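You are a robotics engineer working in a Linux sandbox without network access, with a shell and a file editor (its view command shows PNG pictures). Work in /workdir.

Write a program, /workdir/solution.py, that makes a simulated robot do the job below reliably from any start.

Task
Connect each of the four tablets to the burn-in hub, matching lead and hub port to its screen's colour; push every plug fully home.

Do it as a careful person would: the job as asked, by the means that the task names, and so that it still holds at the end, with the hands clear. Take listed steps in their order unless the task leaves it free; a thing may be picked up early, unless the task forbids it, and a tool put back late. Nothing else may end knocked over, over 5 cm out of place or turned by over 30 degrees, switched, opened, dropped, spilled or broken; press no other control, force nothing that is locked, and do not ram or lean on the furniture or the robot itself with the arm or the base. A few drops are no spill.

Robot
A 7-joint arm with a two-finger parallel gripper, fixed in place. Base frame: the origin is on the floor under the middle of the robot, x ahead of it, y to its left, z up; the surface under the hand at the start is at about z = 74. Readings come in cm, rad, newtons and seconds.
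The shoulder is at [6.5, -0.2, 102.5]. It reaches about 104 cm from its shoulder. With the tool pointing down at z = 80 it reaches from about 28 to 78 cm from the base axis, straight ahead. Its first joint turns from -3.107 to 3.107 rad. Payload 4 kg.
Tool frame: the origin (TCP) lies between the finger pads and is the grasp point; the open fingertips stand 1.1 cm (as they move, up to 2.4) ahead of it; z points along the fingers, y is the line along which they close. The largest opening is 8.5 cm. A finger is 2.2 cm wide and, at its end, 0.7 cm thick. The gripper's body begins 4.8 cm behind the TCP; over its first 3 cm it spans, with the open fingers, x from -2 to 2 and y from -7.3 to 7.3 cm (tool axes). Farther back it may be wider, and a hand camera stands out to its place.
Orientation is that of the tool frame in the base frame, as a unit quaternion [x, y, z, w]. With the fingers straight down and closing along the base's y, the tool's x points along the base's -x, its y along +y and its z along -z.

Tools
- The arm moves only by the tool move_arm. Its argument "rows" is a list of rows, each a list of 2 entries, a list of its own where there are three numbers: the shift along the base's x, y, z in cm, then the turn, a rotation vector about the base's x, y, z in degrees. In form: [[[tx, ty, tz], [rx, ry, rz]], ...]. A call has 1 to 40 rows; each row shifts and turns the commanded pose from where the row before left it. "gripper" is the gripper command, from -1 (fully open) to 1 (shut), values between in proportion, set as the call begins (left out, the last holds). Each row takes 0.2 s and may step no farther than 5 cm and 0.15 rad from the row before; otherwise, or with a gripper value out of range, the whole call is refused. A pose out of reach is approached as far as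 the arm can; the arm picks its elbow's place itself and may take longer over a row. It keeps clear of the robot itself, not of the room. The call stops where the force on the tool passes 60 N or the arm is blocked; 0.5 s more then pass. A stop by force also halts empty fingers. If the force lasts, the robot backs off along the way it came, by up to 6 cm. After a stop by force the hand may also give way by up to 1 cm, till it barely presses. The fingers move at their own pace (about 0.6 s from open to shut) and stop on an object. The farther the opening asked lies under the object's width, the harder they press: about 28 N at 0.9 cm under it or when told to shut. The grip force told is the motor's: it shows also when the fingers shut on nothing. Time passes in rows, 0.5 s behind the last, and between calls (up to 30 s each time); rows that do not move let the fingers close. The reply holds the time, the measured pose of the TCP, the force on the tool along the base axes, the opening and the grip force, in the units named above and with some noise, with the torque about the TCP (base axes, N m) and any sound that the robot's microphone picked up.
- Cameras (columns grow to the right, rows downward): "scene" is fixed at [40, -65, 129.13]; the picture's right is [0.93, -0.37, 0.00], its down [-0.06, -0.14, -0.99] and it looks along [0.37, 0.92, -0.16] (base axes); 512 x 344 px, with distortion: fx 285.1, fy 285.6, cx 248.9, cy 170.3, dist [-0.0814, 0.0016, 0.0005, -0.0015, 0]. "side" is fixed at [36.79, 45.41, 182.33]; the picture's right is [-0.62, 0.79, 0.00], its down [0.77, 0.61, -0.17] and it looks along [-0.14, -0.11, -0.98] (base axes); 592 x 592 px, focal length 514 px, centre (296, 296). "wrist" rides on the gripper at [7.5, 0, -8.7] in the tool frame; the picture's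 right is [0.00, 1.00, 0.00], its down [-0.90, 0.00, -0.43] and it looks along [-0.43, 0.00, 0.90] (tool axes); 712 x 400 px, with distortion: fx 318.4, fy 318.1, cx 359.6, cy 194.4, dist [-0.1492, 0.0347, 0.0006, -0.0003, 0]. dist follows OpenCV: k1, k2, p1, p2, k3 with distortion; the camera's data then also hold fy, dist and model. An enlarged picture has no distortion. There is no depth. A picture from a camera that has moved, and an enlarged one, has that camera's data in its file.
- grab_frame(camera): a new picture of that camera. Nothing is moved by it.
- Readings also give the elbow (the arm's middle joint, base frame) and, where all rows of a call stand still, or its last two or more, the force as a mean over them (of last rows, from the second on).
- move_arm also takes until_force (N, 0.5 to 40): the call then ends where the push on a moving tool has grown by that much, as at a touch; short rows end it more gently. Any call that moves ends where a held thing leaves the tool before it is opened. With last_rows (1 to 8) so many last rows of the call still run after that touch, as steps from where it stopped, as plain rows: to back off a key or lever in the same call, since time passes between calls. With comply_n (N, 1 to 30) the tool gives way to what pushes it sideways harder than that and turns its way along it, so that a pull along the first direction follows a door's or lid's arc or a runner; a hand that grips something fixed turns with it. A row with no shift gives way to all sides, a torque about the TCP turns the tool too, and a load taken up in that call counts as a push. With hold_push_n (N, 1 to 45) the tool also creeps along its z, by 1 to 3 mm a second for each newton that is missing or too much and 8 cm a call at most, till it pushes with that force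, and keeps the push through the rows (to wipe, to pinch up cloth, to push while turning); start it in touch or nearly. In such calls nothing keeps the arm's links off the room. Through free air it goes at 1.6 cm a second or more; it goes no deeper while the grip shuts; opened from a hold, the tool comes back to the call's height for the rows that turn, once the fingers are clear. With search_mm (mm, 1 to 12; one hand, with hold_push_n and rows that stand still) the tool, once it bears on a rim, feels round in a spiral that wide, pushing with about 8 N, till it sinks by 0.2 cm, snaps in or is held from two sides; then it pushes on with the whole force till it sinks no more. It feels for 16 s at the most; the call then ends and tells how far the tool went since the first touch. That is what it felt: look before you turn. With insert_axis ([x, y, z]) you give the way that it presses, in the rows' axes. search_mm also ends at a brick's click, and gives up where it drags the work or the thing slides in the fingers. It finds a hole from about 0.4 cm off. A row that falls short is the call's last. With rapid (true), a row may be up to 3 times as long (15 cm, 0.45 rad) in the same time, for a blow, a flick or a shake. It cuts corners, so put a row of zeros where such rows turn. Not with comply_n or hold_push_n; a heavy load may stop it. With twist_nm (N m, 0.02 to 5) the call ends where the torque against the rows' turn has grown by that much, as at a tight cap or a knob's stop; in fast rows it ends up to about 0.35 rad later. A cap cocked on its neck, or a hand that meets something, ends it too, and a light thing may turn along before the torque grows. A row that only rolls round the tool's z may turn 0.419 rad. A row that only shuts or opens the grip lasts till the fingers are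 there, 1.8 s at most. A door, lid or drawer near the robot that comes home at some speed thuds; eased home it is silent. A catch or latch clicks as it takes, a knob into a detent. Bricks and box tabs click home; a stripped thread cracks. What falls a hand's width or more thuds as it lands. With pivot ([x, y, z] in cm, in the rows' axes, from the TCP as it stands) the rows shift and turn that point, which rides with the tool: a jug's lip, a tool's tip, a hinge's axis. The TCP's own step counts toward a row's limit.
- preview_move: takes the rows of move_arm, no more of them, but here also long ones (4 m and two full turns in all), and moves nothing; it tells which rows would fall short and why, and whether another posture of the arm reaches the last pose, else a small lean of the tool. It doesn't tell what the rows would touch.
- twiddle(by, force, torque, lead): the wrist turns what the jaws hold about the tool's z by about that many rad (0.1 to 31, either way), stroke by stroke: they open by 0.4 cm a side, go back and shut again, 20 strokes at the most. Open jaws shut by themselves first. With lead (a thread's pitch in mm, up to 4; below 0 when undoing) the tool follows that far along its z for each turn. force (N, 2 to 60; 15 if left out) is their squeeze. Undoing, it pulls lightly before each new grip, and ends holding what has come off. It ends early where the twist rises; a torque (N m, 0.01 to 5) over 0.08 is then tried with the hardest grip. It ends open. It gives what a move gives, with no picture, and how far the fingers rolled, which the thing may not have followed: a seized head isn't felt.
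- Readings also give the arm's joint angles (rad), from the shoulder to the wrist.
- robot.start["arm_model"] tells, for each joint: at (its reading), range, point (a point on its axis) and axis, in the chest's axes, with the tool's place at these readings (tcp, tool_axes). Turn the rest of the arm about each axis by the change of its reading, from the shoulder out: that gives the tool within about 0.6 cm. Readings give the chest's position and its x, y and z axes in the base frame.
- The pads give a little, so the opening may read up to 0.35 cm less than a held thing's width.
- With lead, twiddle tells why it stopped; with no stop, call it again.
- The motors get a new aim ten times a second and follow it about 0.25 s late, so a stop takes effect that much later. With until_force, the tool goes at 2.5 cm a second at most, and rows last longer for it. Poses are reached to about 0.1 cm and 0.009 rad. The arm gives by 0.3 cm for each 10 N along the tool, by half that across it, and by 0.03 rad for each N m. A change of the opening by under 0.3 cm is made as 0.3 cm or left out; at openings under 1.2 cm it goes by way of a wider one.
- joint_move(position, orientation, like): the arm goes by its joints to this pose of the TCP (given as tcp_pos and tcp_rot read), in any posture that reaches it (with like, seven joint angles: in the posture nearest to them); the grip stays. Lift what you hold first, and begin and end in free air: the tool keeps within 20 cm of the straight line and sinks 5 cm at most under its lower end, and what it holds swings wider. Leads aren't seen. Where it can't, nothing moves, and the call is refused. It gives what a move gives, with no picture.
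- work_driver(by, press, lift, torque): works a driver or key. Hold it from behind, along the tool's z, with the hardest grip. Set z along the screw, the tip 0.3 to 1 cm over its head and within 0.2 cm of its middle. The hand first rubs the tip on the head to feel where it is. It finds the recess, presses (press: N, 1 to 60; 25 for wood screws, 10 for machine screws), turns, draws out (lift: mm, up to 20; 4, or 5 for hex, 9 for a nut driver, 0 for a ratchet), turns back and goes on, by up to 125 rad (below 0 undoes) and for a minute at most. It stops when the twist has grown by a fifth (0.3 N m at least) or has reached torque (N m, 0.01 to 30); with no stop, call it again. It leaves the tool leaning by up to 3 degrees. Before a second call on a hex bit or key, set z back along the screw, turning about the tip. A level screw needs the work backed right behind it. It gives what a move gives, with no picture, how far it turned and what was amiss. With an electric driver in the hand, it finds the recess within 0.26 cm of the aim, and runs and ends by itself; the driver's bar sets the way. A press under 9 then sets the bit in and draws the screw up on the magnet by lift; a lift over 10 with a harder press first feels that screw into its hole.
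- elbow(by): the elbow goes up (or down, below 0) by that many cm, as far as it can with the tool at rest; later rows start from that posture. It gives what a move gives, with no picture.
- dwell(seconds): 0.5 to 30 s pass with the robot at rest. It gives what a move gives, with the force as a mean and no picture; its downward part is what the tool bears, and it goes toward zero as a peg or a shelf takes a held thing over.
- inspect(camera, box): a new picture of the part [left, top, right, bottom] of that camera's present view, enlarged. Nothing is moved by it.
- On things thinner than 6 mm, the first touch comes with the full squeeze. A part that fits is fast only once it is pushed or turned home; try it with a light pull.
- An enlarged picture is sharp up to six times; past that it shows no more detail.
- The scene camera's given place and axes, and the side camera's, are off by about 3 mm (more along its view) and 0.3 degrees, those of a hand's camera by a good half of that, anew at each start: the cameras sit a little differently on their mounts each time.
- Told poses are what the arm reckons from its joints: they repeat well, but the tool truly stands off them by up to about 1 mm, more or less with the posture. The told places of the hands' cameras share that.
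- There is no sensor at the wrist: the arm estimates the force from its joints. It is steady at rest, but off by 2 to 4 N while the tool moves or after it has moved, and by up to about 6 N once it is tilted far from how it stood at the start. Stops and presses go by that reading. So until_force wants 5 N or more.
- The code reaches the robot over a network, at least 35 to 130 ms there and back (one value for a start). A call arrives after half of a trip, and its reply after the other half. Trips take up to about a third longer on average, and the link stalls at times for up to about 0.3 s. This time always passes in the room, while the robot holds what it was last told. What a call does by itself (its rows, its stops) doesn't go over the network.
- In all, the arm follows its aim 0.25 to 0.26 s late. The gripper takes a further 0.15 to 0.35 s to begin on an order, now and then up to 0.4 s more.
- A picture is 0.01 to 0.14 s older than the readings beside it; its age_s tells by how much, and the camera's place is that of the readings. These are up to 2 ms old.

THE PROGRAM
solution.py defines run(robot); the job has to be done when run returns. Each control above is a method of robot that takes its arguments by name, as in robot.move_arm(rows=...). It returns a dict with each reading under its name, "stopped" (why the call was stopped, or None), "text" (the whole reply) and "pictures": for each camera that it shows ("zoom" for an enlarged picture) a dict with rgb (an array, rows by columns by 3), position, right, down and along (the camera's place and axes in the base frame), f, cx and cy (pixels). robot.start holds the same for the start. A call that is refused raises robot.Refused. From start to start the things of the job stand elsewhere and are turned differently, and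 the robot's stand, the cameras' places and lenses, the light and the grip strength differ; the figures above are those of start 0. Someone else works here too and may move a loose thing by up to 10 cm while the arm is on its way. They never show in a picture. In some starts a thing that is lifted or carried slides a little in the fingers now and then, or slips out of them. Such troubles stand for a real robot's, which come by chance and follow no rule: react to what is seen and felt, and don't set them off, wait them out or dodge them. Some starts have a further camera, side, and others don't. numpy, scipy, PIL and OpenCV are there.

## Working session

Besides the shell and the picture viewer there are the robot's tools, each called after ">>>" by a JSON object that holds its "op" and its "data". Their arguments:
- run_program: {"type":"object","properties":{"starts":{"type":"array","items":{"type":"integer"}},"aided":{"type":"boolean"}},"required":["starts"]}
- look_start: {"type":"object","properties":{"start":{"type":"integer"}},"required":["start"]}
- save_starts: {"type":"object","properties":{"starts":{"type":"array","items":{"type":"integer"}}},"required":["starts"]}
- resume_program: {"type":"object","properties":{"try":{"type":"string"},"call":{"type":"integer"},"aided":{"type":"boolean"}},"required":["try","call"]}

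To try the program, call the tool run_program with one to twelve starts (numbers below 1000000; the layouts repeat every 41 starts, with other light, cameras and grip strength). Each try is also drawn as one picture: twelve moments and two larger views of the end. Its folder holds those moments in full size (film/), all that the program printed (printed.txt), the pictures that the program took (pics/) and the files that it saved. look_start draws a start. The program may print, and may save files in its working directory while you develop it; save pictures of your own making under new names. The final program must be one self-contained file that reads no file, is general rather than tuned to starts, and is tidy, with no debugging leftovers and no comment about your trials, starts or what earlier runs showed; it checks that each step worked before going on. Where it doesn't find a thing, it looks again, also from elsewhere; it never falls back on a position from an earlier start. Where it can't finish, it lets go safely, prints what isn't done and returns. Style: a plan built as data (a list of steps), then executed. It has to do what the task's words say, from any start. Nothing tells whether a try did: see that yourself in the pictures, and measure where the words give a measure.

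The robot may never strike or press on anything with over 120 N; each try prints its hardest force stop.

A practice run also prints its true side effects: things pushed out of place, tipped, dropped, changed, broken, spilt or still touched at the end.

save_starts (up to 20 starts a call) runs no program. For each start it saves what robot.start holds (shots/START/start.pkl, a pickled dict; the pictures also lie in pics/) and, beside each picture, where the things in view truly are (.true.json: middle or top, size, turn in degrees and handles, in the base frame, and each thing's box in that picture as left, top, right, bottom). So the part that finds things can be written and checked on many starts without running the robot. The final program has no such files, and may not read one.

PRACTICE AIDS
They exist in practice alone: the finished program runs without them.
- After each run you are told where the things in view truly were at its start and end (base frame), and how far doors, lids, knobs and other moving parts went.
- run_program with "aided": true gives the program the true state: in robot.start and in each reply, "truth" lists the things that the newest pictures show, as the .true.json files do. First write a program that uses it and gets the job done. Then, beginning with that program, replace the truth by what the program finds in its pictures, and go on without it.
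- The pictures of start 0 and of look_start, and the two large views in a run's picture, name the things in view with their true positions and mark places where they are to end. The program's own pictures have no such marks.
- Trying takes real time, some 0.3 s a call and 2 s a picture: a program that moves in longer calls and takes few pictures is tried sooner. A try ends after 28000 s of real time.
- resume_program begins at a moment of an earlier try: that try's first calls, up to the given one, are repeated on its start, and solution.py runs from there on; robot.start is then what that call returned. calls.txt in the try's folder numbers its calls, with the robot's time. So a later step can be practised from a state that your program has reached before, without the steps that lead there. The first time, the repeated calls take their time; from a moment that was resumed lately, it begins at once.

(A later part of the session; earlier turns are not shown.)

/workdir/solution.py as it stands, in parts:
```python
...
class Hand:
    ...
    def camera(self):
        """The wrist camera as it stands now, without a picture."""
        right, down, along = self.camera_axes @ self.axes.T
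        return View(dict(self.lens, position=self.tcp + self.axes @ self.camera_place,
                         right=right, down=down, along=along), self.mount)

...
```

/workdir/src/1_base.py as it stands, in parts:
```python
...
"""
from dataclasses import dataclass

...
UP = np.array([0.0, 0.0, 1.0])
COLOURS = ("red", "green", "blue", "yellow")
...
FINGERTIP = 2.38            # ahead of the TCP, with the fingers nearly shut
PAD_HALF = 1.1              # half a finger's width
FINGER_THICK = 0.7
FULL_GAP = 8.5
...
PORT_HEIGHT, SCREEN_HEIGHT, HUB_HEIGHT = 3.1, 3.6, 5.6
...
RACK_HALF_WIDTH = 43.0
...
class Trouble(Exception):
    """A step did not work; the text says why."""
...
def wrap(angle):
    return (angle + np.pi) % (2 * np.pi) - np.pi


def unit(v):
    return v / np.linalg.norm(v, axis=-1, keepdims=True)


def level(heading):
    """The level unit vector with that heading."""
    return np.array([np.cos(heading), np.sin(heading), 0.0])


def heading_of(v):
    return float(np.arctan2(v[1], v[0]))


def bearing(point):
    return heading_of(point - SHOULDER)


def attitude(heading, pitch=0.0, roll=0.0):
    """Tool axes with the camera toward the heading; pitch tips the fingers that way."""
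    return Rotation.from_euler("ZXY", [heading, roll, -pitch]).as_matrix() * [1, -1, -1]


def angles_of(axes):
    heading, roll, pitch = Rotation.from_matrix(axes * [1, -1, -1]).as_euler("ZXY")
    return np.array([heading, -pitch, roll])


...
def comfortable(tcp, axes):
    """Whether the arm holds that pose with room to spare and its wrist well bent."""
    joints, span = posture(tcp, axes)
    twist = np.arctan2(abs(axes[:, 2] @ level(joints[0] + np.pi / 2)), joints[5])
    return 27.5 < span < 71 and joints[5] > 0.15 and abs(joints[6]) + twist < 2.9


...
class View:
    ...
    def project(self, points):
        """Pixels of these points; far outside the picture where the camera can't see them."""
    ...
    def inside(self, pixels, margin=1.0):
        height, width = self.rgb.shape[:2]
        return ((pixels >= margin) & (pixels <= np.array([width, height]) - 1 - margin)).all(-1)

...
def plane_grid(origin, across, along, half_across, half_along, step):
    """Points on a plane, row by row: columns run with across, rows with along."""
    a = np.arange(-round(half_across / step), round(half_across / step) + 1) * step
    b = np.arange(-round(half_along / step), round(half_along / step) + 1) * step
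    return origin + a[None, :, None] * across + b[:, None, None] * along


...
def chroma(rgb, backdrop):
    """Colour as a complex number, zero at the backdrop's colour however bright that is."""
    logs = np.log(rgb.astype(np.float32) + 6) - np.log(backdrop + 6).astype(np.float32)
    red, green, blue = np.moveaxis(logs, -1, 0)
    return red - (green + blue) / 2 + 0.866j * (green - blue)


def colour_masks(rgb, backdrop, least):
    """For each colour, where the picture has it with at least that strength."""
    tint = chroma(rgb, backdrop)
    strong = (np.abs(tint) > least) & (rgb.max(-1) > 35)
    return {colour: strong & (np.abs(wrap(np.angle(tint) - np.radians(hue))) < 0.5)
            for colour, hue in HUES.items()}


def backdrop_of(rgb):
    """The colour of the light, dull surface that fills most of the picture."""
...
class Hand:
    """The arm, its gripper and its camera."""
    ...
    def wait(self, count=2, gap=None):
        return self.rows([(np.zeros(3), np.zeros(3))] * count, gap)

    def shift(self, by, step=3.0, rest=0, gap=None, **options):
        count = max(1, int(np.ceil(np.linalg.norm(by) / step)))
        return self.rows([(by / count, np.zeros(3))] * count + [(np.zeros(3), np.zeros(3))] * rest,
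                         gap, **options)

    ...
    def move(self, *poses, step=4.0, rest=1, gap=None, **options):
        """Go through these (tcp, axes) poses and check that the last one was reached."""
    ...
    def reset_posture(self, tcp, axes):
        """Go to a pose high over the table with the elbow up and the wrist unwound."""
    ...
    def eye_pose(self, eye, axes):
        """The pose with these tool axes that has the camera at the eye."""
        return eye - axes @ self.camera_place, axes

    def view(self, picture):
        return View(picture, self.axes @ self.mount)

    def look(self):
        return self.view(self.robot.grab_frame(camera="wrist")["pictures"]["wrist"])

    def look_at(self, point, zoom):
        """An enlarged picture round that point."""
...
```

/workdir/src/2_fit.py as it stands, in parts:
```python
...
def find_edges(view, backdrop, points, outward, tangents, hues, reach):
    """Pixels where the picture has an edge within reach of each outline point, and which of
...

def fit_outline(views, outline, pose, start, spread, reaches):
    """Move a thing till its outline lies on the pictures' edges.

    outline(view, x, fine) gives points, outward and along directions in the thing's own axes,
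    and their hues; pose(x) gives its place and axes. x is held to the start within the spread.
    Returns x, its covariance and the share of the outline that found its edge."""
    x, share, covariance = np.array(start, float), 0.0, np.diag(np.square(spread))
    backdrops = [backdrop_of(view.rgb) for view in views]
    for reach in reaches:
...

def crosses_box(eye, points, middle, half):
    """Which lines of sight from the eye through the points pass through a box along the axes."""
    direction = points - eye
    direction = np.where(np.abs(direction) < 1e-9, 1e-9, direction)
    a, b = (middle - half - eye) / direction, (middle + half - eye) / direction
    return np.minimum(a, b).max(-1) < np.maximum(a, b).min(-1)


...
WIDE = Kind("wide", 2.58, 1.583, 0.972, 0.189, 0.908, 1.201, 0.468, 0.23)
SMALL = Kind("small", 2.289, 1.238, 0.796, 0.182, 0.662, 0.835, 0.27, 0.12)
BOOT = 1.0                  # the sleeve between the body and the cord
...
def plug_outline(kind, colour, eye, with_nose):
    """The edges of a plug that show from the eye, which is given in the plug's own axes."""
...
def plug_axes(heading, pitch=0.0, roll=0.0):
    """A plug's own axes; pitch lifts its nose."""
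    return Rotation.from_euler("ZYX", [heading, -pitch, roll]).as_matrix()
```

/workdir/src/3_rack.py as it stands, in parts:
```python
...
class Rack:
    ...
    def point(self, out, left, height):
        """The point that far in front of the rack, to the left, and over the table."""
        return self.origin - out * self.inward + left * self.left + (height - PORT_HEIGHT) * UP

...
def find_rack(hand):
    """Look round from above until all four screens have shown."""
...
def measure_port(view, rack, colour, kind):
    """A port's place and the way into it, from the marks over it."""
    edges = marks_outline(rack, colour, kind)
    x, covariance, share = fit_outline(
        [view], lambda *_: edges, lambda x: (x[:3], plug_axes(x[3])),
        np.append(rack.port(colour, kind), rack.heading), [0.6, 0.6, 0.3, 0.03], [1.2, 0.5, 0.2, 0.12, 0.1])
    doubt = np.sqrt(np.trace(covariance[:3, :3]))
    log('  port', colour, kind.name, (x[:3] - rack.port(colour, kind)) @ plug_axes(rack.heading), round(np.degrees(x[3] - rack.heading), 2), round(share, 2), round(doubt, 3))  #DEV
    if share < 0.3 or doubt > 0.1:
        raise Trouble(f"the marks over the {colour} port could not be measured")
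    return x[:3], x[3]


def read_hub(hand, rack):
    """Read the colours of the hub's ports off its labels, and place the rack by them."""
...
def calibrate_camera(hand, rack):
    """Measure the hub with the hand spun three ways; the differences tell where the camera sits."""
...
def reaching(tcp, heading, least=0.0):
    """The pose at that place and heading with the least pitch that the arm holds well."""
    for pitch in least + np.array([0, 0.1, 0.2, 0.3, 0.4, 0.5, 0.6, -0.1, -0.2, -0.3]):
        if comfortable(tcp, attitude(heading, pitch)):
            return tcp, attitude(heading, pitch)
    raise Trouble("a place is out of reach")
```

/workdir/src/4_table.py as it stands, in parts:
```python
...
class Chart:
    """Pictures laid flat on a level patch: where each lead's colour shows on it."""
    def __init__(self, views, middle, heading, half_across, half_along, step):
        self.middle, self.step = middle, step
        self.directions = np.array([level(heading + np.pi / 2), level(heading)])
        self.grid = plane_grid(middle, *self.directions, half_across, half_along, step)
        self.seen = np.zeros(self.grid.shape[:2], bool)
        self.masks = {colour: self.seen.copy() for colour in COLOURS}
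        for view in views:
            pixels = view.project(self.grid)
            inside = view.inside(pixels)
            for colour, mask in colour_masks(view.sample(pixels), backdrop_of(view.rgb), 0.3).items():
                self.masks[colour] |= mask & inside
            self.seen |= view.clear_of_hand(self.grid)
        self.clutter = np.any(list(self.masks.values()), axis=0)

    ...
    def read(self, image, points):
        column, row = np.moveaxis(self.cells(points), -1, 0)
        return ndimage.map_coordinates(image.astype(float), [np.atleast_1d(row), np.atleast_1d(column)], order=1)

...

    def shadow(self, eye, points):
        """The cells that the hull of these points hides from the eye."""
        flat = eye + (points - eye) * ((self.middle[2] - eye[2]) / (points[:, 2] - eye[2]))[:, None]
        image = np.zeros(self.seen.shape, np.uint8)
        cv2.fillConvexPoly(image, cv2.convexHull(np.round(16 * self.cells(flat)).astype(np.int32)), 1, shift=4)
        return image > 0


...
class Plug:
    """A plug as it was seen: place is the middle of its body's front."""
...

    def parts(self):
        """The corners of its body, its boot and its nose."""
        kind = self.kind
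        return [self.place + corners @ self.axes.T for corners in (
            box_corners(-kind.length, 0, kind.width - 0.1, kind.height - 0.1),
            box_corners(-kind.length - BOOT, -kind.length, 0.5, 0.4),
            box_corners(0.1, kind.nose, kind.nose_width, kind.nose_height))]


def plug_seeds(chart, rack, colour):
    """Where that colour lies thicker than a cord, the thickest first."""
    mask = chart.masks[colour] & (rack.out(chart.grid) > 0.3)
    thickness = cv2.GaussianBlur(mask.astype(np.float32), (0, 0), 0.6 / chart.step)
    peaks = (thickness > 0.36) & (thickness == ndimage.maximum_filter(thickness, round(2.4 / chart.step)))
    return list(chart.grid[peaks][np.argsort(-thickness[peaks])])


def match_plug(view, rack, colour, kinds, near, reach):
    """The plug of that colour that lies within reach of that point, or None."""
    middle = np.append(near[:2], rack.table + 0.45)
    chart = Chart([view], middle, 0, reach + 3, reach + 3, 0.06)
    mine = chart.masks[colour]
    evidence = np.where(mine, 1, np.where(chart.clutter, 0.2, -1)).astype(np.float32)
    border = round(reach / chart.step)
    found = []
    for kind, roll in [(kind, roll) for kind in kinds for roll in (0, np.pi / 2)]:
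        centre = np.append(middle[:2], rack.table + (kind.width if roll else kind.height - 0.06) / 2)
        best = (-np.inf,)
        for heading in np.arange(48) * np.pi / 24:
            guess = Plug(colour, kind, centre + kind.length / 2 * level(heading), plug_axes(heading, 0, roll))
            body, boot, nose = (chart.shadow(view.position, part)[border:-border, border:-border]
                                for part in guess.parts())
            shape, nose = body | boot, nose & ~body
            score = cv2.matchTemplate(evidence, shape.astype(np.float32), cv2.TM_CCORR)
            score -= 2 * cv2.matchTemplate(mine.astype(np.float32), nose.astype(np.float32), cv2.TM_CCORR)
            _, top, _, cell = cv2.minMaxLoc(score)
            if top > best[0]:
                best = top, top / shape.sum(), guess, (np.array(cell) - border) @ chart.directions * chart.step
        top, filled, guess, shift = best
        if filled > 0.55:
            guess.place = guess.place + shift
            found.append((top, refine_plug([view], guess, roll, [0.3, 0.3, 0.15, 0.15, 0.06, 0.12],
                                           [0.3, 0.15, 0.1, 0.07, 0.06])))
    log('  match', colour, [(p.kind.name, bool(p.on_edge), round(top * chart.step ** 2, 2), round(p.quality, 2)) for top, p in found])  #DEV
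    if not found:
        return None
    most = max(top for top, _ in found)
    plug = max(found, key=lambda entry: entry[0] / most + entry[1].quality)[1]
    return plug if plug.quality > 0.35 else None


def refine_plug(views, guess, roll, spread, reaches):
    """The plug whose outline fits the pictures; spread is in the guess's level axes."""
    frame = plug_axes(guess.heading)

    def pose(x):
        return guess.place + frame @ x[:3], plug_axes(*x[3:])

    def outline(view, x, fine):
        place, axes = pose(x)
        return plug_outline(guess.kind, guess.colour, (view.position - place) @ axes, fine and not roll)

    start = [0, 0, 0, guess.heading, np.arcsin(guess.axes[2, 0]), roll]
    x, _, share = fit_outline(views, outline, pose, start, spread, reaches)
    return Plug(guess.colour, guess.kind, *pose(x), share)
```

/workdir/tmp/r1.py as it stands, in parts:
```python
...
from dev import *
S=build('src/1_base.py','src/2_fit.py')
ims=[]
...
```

View /workdir/tmp/a.png

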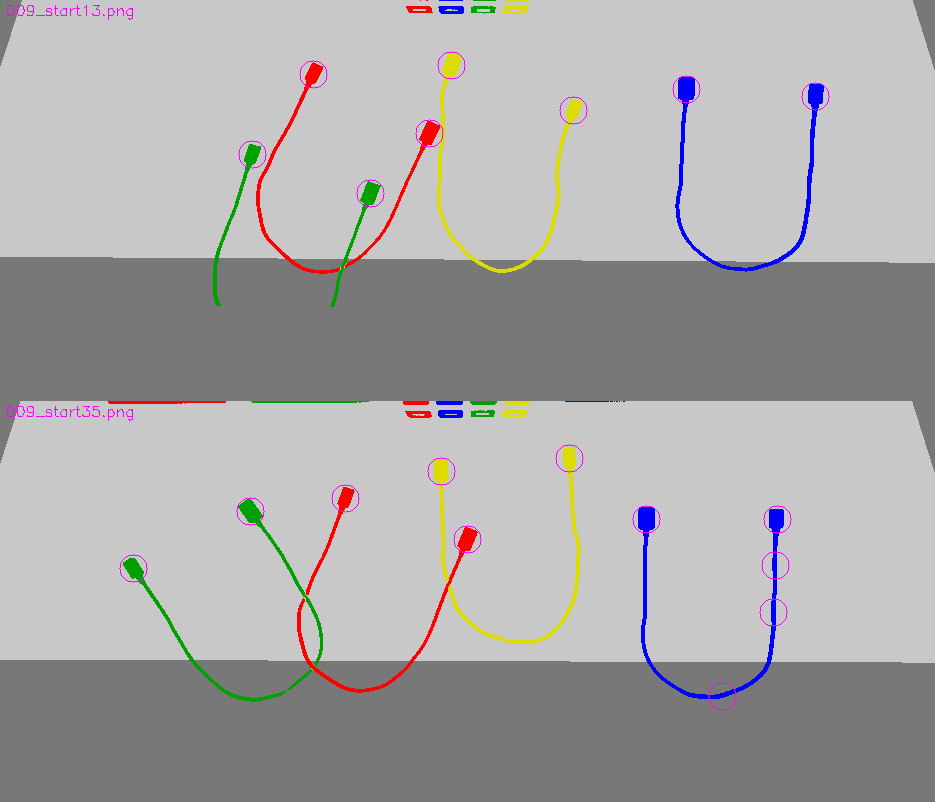

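```bash
cd /workdir && python - <<'E'
s=open('src/1_base.py').read()
s=s.replace('''def colour_masks(rgb, backdrop, least):
    """For each colour, where the picture has it with at least that strength."""
    tint = chroma(rgb, backdrop)
    strong = (np.abs(tint) > least) & (rgb.max(-1) > 35)
''','''def colour_masks(rgb, backdrop, least):
    """For each colour, where the picture has it with at least that strength, less its blur."""
    tint = chroma(rgb, backdrop)
    strength = np.abs(tint) * (rgb.max(-1) > 35)
    strong = strength > np.maximum(least, 0.4 * cv2.dilate(np.minimum(strength, 1.5), np.ones((7, 7))))
''')
open('src/1_base.py','w').write(s)
s=open('src/4_table.py').read()
s=s.replace("self.middle, self.step = middle, step\n","self.middle, self.step, self.eye = middle, step, views[0].position\n")
s=s.replace('''    def shadow(self, eye, points):
        """The cells that the hull of these points hides from the eye."""
        flat = eye + (points - eye) * ((self.middle[2] - eye[2]) / (points[:, 2] - eye[2]))[:, None]
''','''    def shadow(self, points):
        """The cells that the hull of these points hides from the camera."""
        rays = points - self.eye
        flat = self.eye + rays * (self.middle[2] - self.eye[2]) / rays[:, 2:]
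''')
s=s.replace("chart.shadow(view.position, part)","chart.shadow(part)")
s=s.replace('''    evidence = np.where(mine, 1, np.where(chart.clutter, 0.2, -1)).astype(np.float32)
''','''    unknown = chart.clutter | ~view.inside(view.project(chart.grid))
    evidence = np.where(mine, 1, np.where(unknown, 0.2, -1)).astype(np.float32)
''')
s=s.replace('''def plug_seeds(chart, rack, colour):
    """Where that colour lies thicker than a cord, the thickest first."""
    mask = chart.masks[colour] & (rack.out(chart.grid) > 0.3)
''','''def plug_seeds(chart, rack, colour, seated):
    """Where that colour lies thicker than a cord, the thickest first; seated plugs are left out."""
    mask = chart.masks[colour] & (rack.out(chart.grid) > 0.3)
    for plug in seated:
        mask &= chart.room(chart.shadow(np.vstack(plug.parts()))) > 0.35
''')
s=s.replace('''    def parts(self):''','''    def in_tool(self, hand):
        return replace(self, place=(self.place - hand.tcp) @ hand.axes, axes=hand.axes.T @ self.axes)

    def in_room(self, hand):
        return replace(self, place=hand.tcp + hand.axes @ self.place, axes=hand.axes @ self.axes)

    def parts(self):''')
s=s.replace('''def refine_plug(views, guess, roll, spread, reaches):
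    """The plug whose outline fits the pictures; spread is in the guess's level axes."""
''','''def refine_plug(view, guess, roll, spread, reaches, hand=None):
    """The plug whose outline fits the picture; spread is in the guess's level axes. With a
    hand, the edges that show against its fingers are left out."""
''')
s=s.replace('''    def outline(view, x, fine):
        place, axes = pose(x)
        return plug_outline(guess.kind, guess.colour, (view.position - place) @ axes, fine and not roll)
''','''    def outline(x, fine):
        place, axes = pose(x)
        edges = plug_outline(guess.kind, guess.colour, (view.position - place) @ axes, fine and not roll)
        if hand is None:
            return edges
        shown = ~hand.in_line_with_fingers(view.position, place + edges[0] @ axes.T)
        return [part[shown] for part in edges]
''')
s=s.replace("fit_outline(views, outline","fit_outline(view, outline").replace("refine_plug([view], guess","refine_plug(view, guess")
open('src/4_table.py','w').write(s)

s=open('src/2_fit.py').read()
a=s.index('def fit_outline'); b=s.index('def crosses_box')
s=s[:a]+'''def fit_outline(view, outline, pose, start, spread, reaches):
    """Move a thing till its outline lies on the picture's edges.

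    outline(x, fine) gives points, outward and along directions in the thing's own axes, and
    their hues; pose(x) gives its place and axes. x is held to the start within the spread.
    Returns x, its covariance and the share of the coloured outline that found its edge."""
    x, share, covariance = np.array(start, float), 0.0, np.diag(np.square(spread))
    backdrop = backdrop_of(view.rgb)
    for reach in reaches:
        place, axes = pose(x)
        edges = outline(x, reach < 0.08)
        shown = view.inside(view.project(place + edges[0] @ axes.T), 5)
        if shown.sum() < 8:
            return x, covariance, 0.0
        own, outward, tangents, hues = (part[shown] for part in edges)
        points, outward, tangents = place + own @ axes.T, outward @ axes.T, tangents @ axes.T
        pixels, found = find_edges(view, backdrop, points, outward, tangents, hues, reach)
        normals = unit(view.project(points + 0.01 * tangents) - view.project(points))[:, ::-1] * [1, -1]

        def misses(y):
            at, turned = pose(y)
            return ((view.project(at + own @ turned.T) - pixels) * normals).sum(1)[found]

        per_cm = view.focal[0] / np.linalg.norm(place - view.position)
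        noise = max(0.7, 0.15 * reach * per_cm)
        for _ in range(4):
            miss = misses(x)
            slopes = np.array([(misses(x + 1e-4 * change) - miss) / 1e-4 for change in np.eye(len(x))]).T
            weight = 0.25 / (noise ** 2 + miss ** 2)
            covariance = np.linalg.inv(slopes.T * weight @ slopes + np.diag(1 / np.square(spread)))
            x = x - covariance @ (slopes.T * weight @ miss + (x - start) / np.square(spread))
        coloured = ~np.isnan(hues)
        close = np.abs(misses(x)) < max(1.5, 0.025 * per_cm)
        share = float((close & coloured[found]).sum() / max(coloured.sum(), 1))
    return x, covariance, share


'''+s[b:]
open('src/2_fit.py','w').write(s)
s=open('src/3_rack.py').read()
s=s.replace("[view], lambda *_","view, lambda *_")
open('src/3_rack.py','w').write(s)
s=open('src/1_base.py').read()
s=s.replace("from dataclasses import dataclass","from dataclasses import dataclass, replace")
s=s.replace('''    def view(self, picture):''','''    def in_line_with_fingers(self, eye, points):
        """Which lines of sight through these points meet a finger, before or behind them."""
        eye, points = (eye - self.tcp) @ self.axes, (points - self.tcp) @ self.axes
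        half = np.array([PAD_HALF + 0.1, FINGER_THICK / 2 + 0.15, 2.0])
        return np.any([crosses_box(eye, points, np.array([0, side * (self.gap + FINGER_THICK) / 2,
                                                          FINGERTIP - 1.9]), half) for side in (-1, 1)], axis=0)

    def view(self, picture):''')
open('src/1_base.py','w').write(s)
E
cat > src/5_grip.py <<'E'


# ---------------------------------------------------------------- choosing a grip

TIP_CLEARANCE = 0.15        # between the fingertips and the table in a grip
CARRY = 4.6                 # how far a plug is lifted to be carried
PITCHES = (0, 0.1, 0.2, 0.3, 0.4, 0.5, 0.6, 0.7)


@dataclass(frozen=True)
class Grip:
    """A pose in which to close on a plug. One that is not direct can't put it into its port."""
    tcp: np.ndarray
    axes: np.ndarray
    direct: bool

    def hover(self):
        """The pose to look at the plug from."""
        heading, pitch, _ = angles_of(self.axes)
        back = 4.5 * np.clip(1 - pitch / 0.4, 0, 1)
        return self.tcp - 8.5 * self.axes[:, 2] - back * level(heading), self.axes


def fingertip_pose(spot, height, heading, pitch):
    """The pose with the fingertips over that spot and their lowest edge at that height."""
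    axes = attitude(heading, pitch)
    return np.append(spot[:2], height + PAD_HALF * abs(np.sin(pitch))) - FINGERTIP * axes[:, 2], axes


def choose_grip(plug, rack):
    """The most upright grip that reaches both the plug and its port; else any that reaches it."""
    def reached(grip):
        return comfortable(grip.tcp, grip.axes) and comfortable(*grip.hover())

    height, port = rack.table + TIP_CLEARANCE, rack.port(plug.colour, plug.kind)
    for pitch in () if plug.on_edge else PITCHES:
        back = 0.5 - 0.4 * np.sin(pitch) + PAD_HALF * np.cos(pitch)
        grip = Grip(*fingertip_pose(plug.point(-back), height, plug.heading, pitch), True)
        at_port = fingertip_pose(port - back * rack.inward, port[2], rack.heading, pitch)
        if reached(grip) and comfortable(*at_port):
            return grip
    for turn in (0, np.pi, 0.25, -0.25, np.pi + 0.25, np.pi - 0.25, 0.5, -0.5):
        for pitch in PITCHES + (-0.1, -0.2, -0.3):
            grip = Grip(*fingertip_pose(plug.middle, height, plug.heading + turn, pitch), False)
            if reached(grip):
                return grip
    raise Trouble("the plug is out of reach")


def obstacles(chart, own):
    """The cells where a finger must not come down: all leads but for the cells in own, and
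    round other plugs as far as their noses may stand out."""
    others = cv2.morphologyEx((chart.clutter & ~own).astype(np.uint8), cv2.MORPH_OPEN, np.ones((3, 3))) > 0
    bodies = chart.room(~others) > 0.42
    return others | (chart.room(bodies) < 1.3) if bodies.any() else others


def finger_room(chart, taken, rack, seated, tcp, axes, opening):
    """Whether the fingers can come down to that pose at that opening, and close."""
    tip, heading = tcp + FINGERTIP * axes[:, 2], angles_of(axes)[0]
    ahead, aside = level(heading), level(heading + np.pi / 2)
    low = plane_grid(tip, aside, ahead, opening / 2 + FINGER_THICK + 0.1, PAD_HALF + 0.2, 0.1)
    high = plane_grid(tip - 3 * axes[:, 2], aside, ahead, opening / 2 + 1.4, PAD_HALF + 0.4, 0.2)
    knuckles = plane_grid(tip - 5 * axes[:, 2], aside, ahead, opening / 2 + 2.8, PAD_HALF + 0.4, 0.2)
    for plug in seated:
        along, across, _ = np.moveaxis((high - plug.place) @ plug.axes, -1, 0)
        if ((along > -plug.kind.length - BOOT) & (np.abs(across) < plug.kind.width / 2)).any():
            return False
    return chart.read(taken, low).max() < 0.5 and rack.out(low).min() > 1.2 and rack.out(knuckles).min() > 0.3


def free_spot(chart, rack, near, allowed=lambda spot: True):
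    """A place on the table, close to the given one, with no lead round it."""
    room = chart.room(chart.clutter | ~chart.seen)[::8, ::8]
    spots = chart.grid[::8, ::8]
    out = rack.out(spots)
    usable = (out > 7) & (out < 24) & (np.abs(rack.aside(spots)) < RACK_HALF_WIDTH - 5)
    score = np.minimum(room, 5) - 0.12 * np.linalg.norm((spots - near)[..., :2], axis=-1)
    for spot in spots[usable][np.argsort(-score[usable])]:
        if allowed(spot):
            return np.append(spot[:2], rack.table)
    raise Trouble("there is no free place on the table")
E
cat > src/6_job.py <<'E'


# ---------------------------------------------------------------- the job

class Blocked(Trouble):
    """There is no room for the fingers beside a plug."""


class Job:
    """The steps of the job, and what is known so far."""

    def __init__(self, robot):
        self.hand = Hand(robot)
        self.rack = None
        self.chart = None           # the table as last seen from high above
        self.seated = set()         # (colour, kind) of the plugs that are in their ports
        self.held = None            # the plug in the fingers, in tool axes

    # ---- steps

    def locate(self):
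        """Find the rack, tell its ports by colour and learn where the camera and the table are."""
        hand = self.hand
        self.rack = rack = find_rack(hand)
        log('rough', rack.origin, np.degrees(rack.heading), {k[0]: round(v, 2) for k, v in rack.sockets.items()})  #DEV
        read_hub(hand, rack)
        calibrate_camera(hand, rack)
        log('hub', rack.origin)  #DEV
        self.survey()
        spot = free_spot(self.chart, rack, rack.point(10, 0, 0),
                         lambda spot: comfortable(*fingertip_pose(spot, spot[2], bearing(spot), 0)))
        hand.move(fingertip_pose(spot, rack.table + 1.2, bearing(spot), 0), gap=2)
        error = self.feel_table(2.2) - rack.table
        hand.shift(10 * UP)
        log('touch', error)  #DEV
        if abs(error) > 0.8:
            raise Trouble("the table was not where the pictures put it")
        hand.mount[2] -= error
        rack.origin = rack.origin + error * UP
        self.chart = None

    def connect(self, colour, kind, may_wait):
        """Take one plug from the table and push it home in its port."""
        plug, view = self.find_plug(colour, kind)
        grip = choose_grip(plug, self.rack)
        opening = self.opening_for(plug, grip, view)
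        log('plug', plug.middle, 'out', round(self.rack.out(plug.middle), 1), 'left', round(self.rack.aside(plug.middle), 1), 'head', round(np.degrees(wrap(plug.heading - self.rack.heading))), 'edge', plug.on_edge, 'pitch', angles_of(grip.axes)[1].round(2), grip.direct, opening)  #DEV
        if opening is None:
            raise Blocked("there is no room for the fingers")
        self.pick(plug, grip, opening)
        if not grip.direct:
            raise Trouble("the plug has to be gripped anew")
        self.insert()
        self.seated.add((colour, kind))
        self.check(colour, kind)

    def check(self, colour, kind):
        """See that a plug is fully home."""
        hand, rack = self.hand, self.rack
        home = self.seated_plug(colour, kind)
        tcp, axes = reaching(home.place - 6 * rack.inward + 7.5 * UP, rack.heading, least=0.1)
        self.travel((tcp, axes))
        port, heading = measure_port(hand.look(), rack, colour, kind)
        guess = Plug(colour, kind, port, plug_axes(heading))
        plug = refine_plug(hand.look_at(guess.middle, 4), guess, 0, [0.4, 0.1, 0.1, 0.03, 0.01, 0.01],
                           [0.8, 0.3, 0.15, 0.1, 0.08])
        log('CHECK', colour, kind.name, (plug.place - port) @ guess.axes, np.degrees(plug.heading - heading).round(2), round(plug.quality, 2))  #DEV
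        if plug.quality < 0.4:
            self.seated.discard((colour, kind))
            raise Trouble("the plug is not in its port")

    def withdraw(self):
        self.hand.move(self.survey_pose(13, 0, 0.2))

    # ---- looking

    def seated_plug(self, colour, kind):
        return Plug(colour, kind, self.rack.port(colour, kind), plug_axes(self.rack.heading))

    def seated_plugs(self):
        return [self.seated_plug(*key) for key in self.seated]

    def survey_pose(self, out, left, pitch):
        return self.hand.eye_pose(self.rack.point(out, left, 46), attitude(self.rack.heading, pitch))

    def survey(self, out=13, left=0, pitch=0.2):
        """Chart the table in front of the rack from high above."""
        hand, rack = self.hand, self.rack
        pose = self.survey_pose(out, left, pitch)
        hand.move(pose, gap=FULL_GAP)
        if max(abs(hand.joints[2]), abs(hand.joints[4])) > 0.35:
            hand.reset_posture(*pose)
        views = [hand.look_at(rack.point(out + ahead - 45 * (pitch - 0.2), left + aside, 0), 2.3)
                 for aside in (-34, 0, 34) for ahead in (-8, 10)]
        self.chart = Chart(views, rack.point(22, 0, 0.4), rack.heading, 64, 24, 0.12)
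        keep('chart', self.chart)  #DEV

    def find_plug(self, colour, kind):
        """Find a loose plug and hover over it. Returns it, and the picture of it from there."""
        hand, rack = self.hand, self.rack
        kinds = [other for other in (WIDE, SMALL) if (colour, other) not in self.seated]
        for viewpoint in [(13, 0, 0.2), (15, 0, -0.1), (11, 22, 0.1), (11, -22, 0.1)]:
            self.survey(*viewpoint)
            seeds = plug_seeds(self.chart, rack, colour, self.seated_plugs())[:4]
            plugs = [match_plug(hand.look_at(seed, 6), rack, colour, kinds, seed, 1.2) for seed in seeds]
            for glimpse in sorted(filter(None, plugs), key=lambda plug: (plug.kind is not kind, -plug.quality)):
                self.travel(choose_grip(glimpse, rack).hover(), gap=kind.width + 1.2)
                view = hand.look_at(glimpse.middle, 2.4)
                plug = match_plug(view, rack, colour, kinds, glimpse.middle, 1.5)
                if plug and plug.kind is kind:
                    return plug, view
        raise Trouble("the plug was not found")

    def opening_for(self, plug, grip, view):
        """The opening with which the fingers can come down beside the plug, or None."""
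        chart = Chart([view], np.append(plug.middle[:2], self.rack.table + 0.25), 0, 6, 6, 0.05)
        body, boot, _ = plug.parts()
        outline = chart.shadow(body) | chart.shadow(np.vstack([boot, boot - plug.axes[:, 0]]))
        taken = obstacles(chart, (chart.room(outline) < 0.3) & chart.masks[plug.colour])
        across = np.ptp((body - plug.middle) @ grip.axes[:, 1]) + 0.1
        for opening in (across + 1.2, across + 0.7):
            if finger_room(chart, taken, self.rack, self.seated_plugs(), grip.tcp, grip.axes, opening):
                return opening
        keep('blocked', view)  #DEV
        return None

    def look_in_hand(self):
        """Measure anew how the plug sits in the fingers."""
        hand = self.hand
        guess = self.held.in_room(hand)
        view = hand.look_at(guess.point(-0.6), 4.5)
        plug = refine_plug(view, guess, 0, [0.3, 0.1, 0.2, 0.02, 0.1, 0.02],
                           [0.7, 0.35, 0.2, 0.1, 0.07, 0.05, 0.05], hand)
        log('  held', plug.colour, plug.kind.name, (plug.place - guess.place) @ plug_axes(guess.heading), 'tip', (plug.point(plug.kind.nose) - guess.point(plug.kind.nose)) @ plug_axes(guess.heading), np.degrees(Rotation.from_matrix(guess.axes.T @ plug.axes).as_rotvec()), round(plug.quality, 2))  #DEV
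        keep('held', (view, guess, plug, hand.tcp, hand.axes, hand.gap))  #DEV
        if plug.quality < 0.45:
            raise Trouble("the plug does not sit well in the fingers")
        self.held = plug.in_tool(hand)

    # ---- handling

    def travel(self, pose, **options):
        """Go to a pose by a way that passes over the rack and the leads."""
        hand, safe = self.hand, self.rack.table + HUB_HEIGHT + 2 + FINGERTIP
        way = [(np.append(tcp[:2], max(tcp[2], safe)), axes) for tcp, axes in ((hand.tcp, hand.axes), pose)]
        hand.move(*way, pose, rest=2, **options)

    def feel_table(self, most):
        """Lower the upright fingers gently onto the table; returns its height."""
        hand = self.hand
        reply = hand.shift(-most * UP, step=0.08, until_force=6)
        if not reply["stopped"]:
            raise Trouble("the table was not felt")
        log('  felt', hand.tcp, hand.force, reply['text'])  #DEV
        return hand.tcp[2] - FINGERTIP

    def pick(self, plug, grip, opening):
        """Close on the plug and lift it."""
        hand = self.hand
        hand.move((grip.tcp + 2 * UP, grip.axes), gap=opening, rest=2)
        hand.move((grip.tcp, grip.axes), step=0.3, until_force=12)
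        hand.wait(4, gap=0)
        width = plug.kind.height if plug.on_edge else plug.kind.width
        log('  grip gap', hand.gap, hand.tcp - grip.tcp, hand.force)  #DEV
        if abs(hand.gap - width) > 0.2:
            hand.wait(3, gap=opening)
            raise Trouble("the fingers did not close on the plug alone")
        heading = angles_of(hand.axes)[0]
        heading += np.pi * (abs(wrap(plug.heading - heading)) > np.pi / 2)
        middle = plug.middle - hand.axes[:, 1] * ((plug.middle - hand.tcp) @ hand.axes[:, 1])
        middle[2] = self.rack.table + (plug.kind.height - 0.06) / 2
        self.held = replace(plug, place=middle + plug.kind.length / 2 * level(heading),
                            axes=plug_axes(heading)).in_tool(hand)
        hand.move((hand.tcp + CARRY * UP, hand.axes), step=1.5)

    def holding_pose(self, tip, heading):
        """The pose that has the held plug level, with that heading and its tip at that point."""
        along = self.held.axes[:, 0]
        axes = attitude(heading, np.arctan2(along[2], along[0]))
        return tip - axes @ self.held.point(self.held.kind.nose), axes

    def insert(self):
        """Carry the held plug to its port, push it home and let go."""
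        hand, rack = self.hand, self.rack
        colour, kind = self.held.colour, self.held.kind
        port, heading = rack.port(colour, kind), rack.heading
        hand.move(self.holding_pose(port - 5 * rack.inward + 2 * UP, heading), step=2.5)
        for attempt in range(3):
            hand.move(self.holding_pose(port - 1.7 * rack.inward + 1.5 * UP, heading), step=1.5, rest=2)
            self.look_in_hand()
            port, heading = measure_port(hand.look(), rack, colour, kind)
            inward = level(heading)
            ready = self.holding_pose(port - 0.35 * inward, heading)
            hand.move((ready[0] + 1.0 * UP - 0.3 * inward, ready[1]), ready, step=0.7, rest=2)
            for _ in range(2):
                miss = port - 0.35 * inward - self.held.in_room(hand).point(kind.nose)
                log('  miss', miss @ plug_axes(heading), hand.joints)  #DEV
                if np.linalg.norm(miss) > 0.02:
                    hand.shift(miss, rest=1)
            if self.push(port, inward):
                hand.wait(3, gap=kind.width + 1.0)
                self.held = None
                hand.shift(5 * UP, step=1.5)
                return
            hand.shift(-1.5 * inward, step=0.5)
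        raise Trouble("the plug would not go in")

    def push(self, port, inward):
        """Push the plug straight in, step by step, then ease off. Returns whether it went home."""
        hand, kind = self.hand, self.held.kind

        def depth():
            return (self.held.in_room(hand).point(kind.nose) - port) @ inward

        asked, home, resting = depth(), False, hand.force
        while asked < 3.5:
            reply = hand.shift(0.2 * inward)
            asked += 0.2
            push = (resting - hand.force) @ inward
            log('  push', round(asked, 2), round(depth(), 3), round(push, 1), (hand.force - resting) @ plug_axes(heading_of(inward)), (self.held.in_room(hand).point(kind.nose) - port) @ plug_axes(heading_of(inward)), 'SNAP' * ('snap' in reply['text']), reply['stopped'] or '')  #DEV
            if home or reply["stopped"] or push > (40 if depth() > 0.3 else 22):
                break
            home = "snap" in reply["text"]
        hand.shift((depth() - asked + 0.05) * inward, step=0.3)
        return home or depth() > kind.nose - 0.15

    def let_go(self):
        """Lay down whatever is in the fingers and raise the hand."""
        hand, rack = self.hand, self.rack
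        if rack is None:
            return
        if self.held is not None and hand.gap > 0.3:
            spot = free_spot(self.chart, rack, hand.tcp)
            heading, pitch, _ = angles_of(hand.axes)
            pose = fingertip_pose(spot, rack.table + TIP_CLEARANCE + 0.2, heading, pitch)
            hand.move((pose[0] + CARRY * UP, pose[1]), step=2.5)
            hand.shift(-CARRY * UP, step=0.5, until_force=8)
            hand.wait(3, gap=hand.gap + 1.2)
        self.held = None
        hand.shift(max(rack.table + 10 - hand.tcp[2], 0) * UP)


@dataclass(frozen=True)
class Step:
    """One step of the plan: a method of Job and what it is applied to."""
    action: str
    plug: tuple = ()

    def __str__(self):
        return f"{self.action} the {self.plug[1].name} {self.plug[0]} plug" if self.plug else self.action


PLUGS = [(colour, kind) for colour in COLOURS for kind in (WIDE, SMALL)]
PLAN = [Step("locate"), *(Step("connect", plug) for plug in PLUGS), Step("withdraw")]


def run(robot):
    job = Job(robot)
    queue, tries = list(PLAN), {}
    while queue:
        step = queue.pop(0)
        tries[step] = tries.get(step, 0) + 1
        log('==', step, tries[step])  #DEV
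        try:
            getattr(job, step.action)(*step.plug, *([True] if step.plug else []))
        except Trouble as trouble:
            log('TROUBLE', trouble)  #DEV
            print(step, trouble)
            job.let_go()
            if step.action == "locate":
                return
            if tries[step] < 2:
                queue.insert(len(queue) - 1, step)
    print(len(job.seated), "seated")
E
cat > tools/tail.py <<'E'

import pickle as _pickle, traceback as _tb
np.set_printoptions(precision=3, suppress=True, linewidth=220)
_file = open('log.txt', 'w'); _state = dict(t=0.0, n=0)
def log(*a): print(f"[{_state['n']:3d} {_state['t']:5.0f}]", *a, file=_file, flush=True)
def keep(name, thing):
    f = f"{name}_{_state['n']:03d}"
    if isinstance(thing, Chart):
        im = (np.where(thing.seen[..., None], 200, 120) * np.ones(3)).astype(np.uint8)
        for c, col in zip(COLOURS, [(0, 0, 255), (0, 160, 0), (255, 0, 0), (0, 220, 220)]): im[thing.masks[c]] = col
        cv2.imwrite(f + '.png', im[::-1, ::-1])
    elif isinstance(thing, View): cv2.imwrite(f + '.png', thing.rgb[:, :, ::-1])
    else:
        def plain(x):
            if isinstance(x, View): return dict(x.__dict__)
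            if isinstance(x, Plug): return dict(x.__dict__, kind=x.kind.name)
            return x
        _pickle.dump([plain(x) for x in thing], open(f + '.pkl', 'wb'))
class _Spy:
    def __init__(s, r): s.r = r; s.start = r.start; s.Refused = r.Refused
    def __getattr__(s, name):
        def call(**k):
            _state['n'] += 1
            reply = getattr(s.r, name)(**k); _state['t'] = reply.get('t', _state['t'])
            if reply.get('stopped'): log('    stopped:', reply['stopped'])
            if 'heard' in reply.get('text', ''): log('    heard', reply['text'].split('heard')[1][:60].split('\n')[0])
            return reply
        return call
_run = run
def run(robot):
    try: _run(_Spy(robot))
    except Exception:
        log(_tb.format_exc()); raise
E
cat > tools/make.sh <<'E'
#!/bin/bash
# make.sh dev [extra tail] | final
cd /workdir
if [ "$1" = final ]; then cat src/*.py | grep -v '#DEV$' > solution.py; else cat src/*.py tools/tail.py $2 > solution.py; fi
python -m py_compile solution.py && wc -l solution.py
E
chmod +x tools/make.sh; tools/make.sh dev; python -m pyflakes solution.py 2>/dev/null | head
```

```text
1169 solution.py
```

>>> {"op": "run_program", "data": {"starts": [0,13]}}

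```text
start 0: the program ran to its end; ended at 424 s after 385 calls; force stops 0; side effects: none; picture: runs/010_start0/film.png
truly, at the start (base frame, cm): red lead middle [18.6, 41.7, 74.3]; wide red plug middle [34.4, 43.4, 74.4], turned -58.0 degrees; small red plug middle [25.1, 55.9, 74.4], turned -55.0 degrees; green lead middle [-0.6, 61.0, 74.2]; wide green plug middle [15.0, 63.0, 74.4], turned -53.0 degrees; small green plug middle [5.6, 75.4, 74.4], turned -53.0 degrees; blue lead middle [43.8, 20.1, 74.2]; wide blue plug middle [52.1, 33.5, 74.4], turned -61.0 degrees; small blue plug middle [59.6, 19.8, 74.4], turned -61.0 degrees; yellow lead middle [23.4, 41.2, 74.2]; wide yellow plug middle [32.5, 54.2, 74.4], turned -64.0 degrees; small yellow plug middle [38.9, 39.9, 74.4], turned -64.0 degrees; burn-in hub middle [42.0, 60.5, 77.1], turned -45.0 degrees; blue screen tablet middle [58.5, 52.2, 77.1], turned -45.0 degrees
truly, at the end (base frame, cm): red lead middle [16.1, 59.6, 75.3]; wide red plug middle [33.4, 59.5, 77.1], turned -44.0 degrees; small red plug middle [13.6, 79.3, 77.1], turned -43.0 degrees; green lead middle [20.3, 55.2, 75.4]; wide green plug middle [38.5, 54.4, 77.1], turned -45.0 degrees; small green plug middle [24.9, 68.0, 77.1], turned -45.0 degrees; blue lead middle [34.7, 39.6, 75.3]; wide blue plug middle [36.0, 56.9, 77.1], turned -45.0 degrees; small blue plug middle [49.6, 43.3, 77.1], turned -45.0 degrees; yellow lead middle [40.7, 33.9, 74.7]; wide yellow plug middle [32.8, 54.4, 74.4], turned -7.0 degrees; small yellow plug middle [60.9, 31.9, 77.0], turned -45.0 degrees; burn-in hub middle [42.1, 60.5, 77.1], turned -45.0 degrees
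connect the small red plug the plug is not in its port
connect the wide yellow plug there is no room for the fingers
connect the wide yellow plug there is no room for the fingers
7 seated

start 13: the program ran to its end; ended at 327 s after 310 calls; force stops 0; side effects: none; picture: runs/010_start13/film.png
truly, at the start (base frame, cm): red lead middle [39.2, 30.3, 74.2]; wide red plug middle [48.0, 17.3, 74.4], turned -115.0 degrees; small red plug middle [55.0, 31.3, 74.4], turned -116.0 degrees; green lead middle [30.1, 35.9, 73.7]; wide green plug middle [40.8, 24.4, 74.5], turned -111.0 degrees; small green plug middle [45.3, 38.7, 74.4], turned -109.0 degrees; blue lead middle [39.4, -20.4, 74.2]; wide blue plug middle [53.4, -13.3, 74.4], turned -93.0 degrees; small blue plug middle [52.6, -28.9, 74.4], turned -93.0 degrees; yellow lead middle [40.1, 9.7, 74.2]; wide yellow plug middle [56.2, 14.7, 74.4], turned -111.0 degrees; small yellow plug middle [50.7, 0.0, 74.4], turned -111.0 degrees; green screen tablet middle [73.3, 30.5, 77.1], turned -90.0 degrees; burn-in hub middle [67.5, 13.0, 77.1], turned -90.0 degrees; red screen tablet middle [73.3, 46.5, 77.1], turned -90.0 degrees
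truly, at the end (base frame, cm): red lead middle [48.3, 32.7, 75.2]; wide red plug middle [60.7, 18.4, 77.1], turned -90.0 degrees; small red plug middle [60.7, 46.4, 77.1], turned -89.0 degrees; green lead middle [42.2, 22.9, 74.7]; wide green plug middle [60.7, 11.2, 77.1], turned -90.0 degrees; small green plug middle [44.8, 42.7, 74.4], turned -46.0 degrees; blue lead middle [47.7, 2.9, 75.3]; wide blue plug middle [60.7, 14.8, 77.1], turned -90.0 degrees; small blue plug middle [60.7, -4.5, 77.1], turned -90.0 degrees; yellow lead middle [47.8, -5.7, 74.8]; wide yellow plug middle [56.5, 14.6, 74.4], turned -61.0 degrees; small yellow plug middle [60.7, -20.5, 77.1], turned -90.0 degrees; burn-in hub middle [67.6, 13.0, 77.1], turned -90.0 degrees
connect the wide red plug there is no room for the fingers
connect the small green plug there is no room for the fingers
connect the wide yellow plug there is no room for the fingers
connect the small green plug there is no room for the fingers
connect the wide yellow plug there is no room for the fingers
6 seated
```

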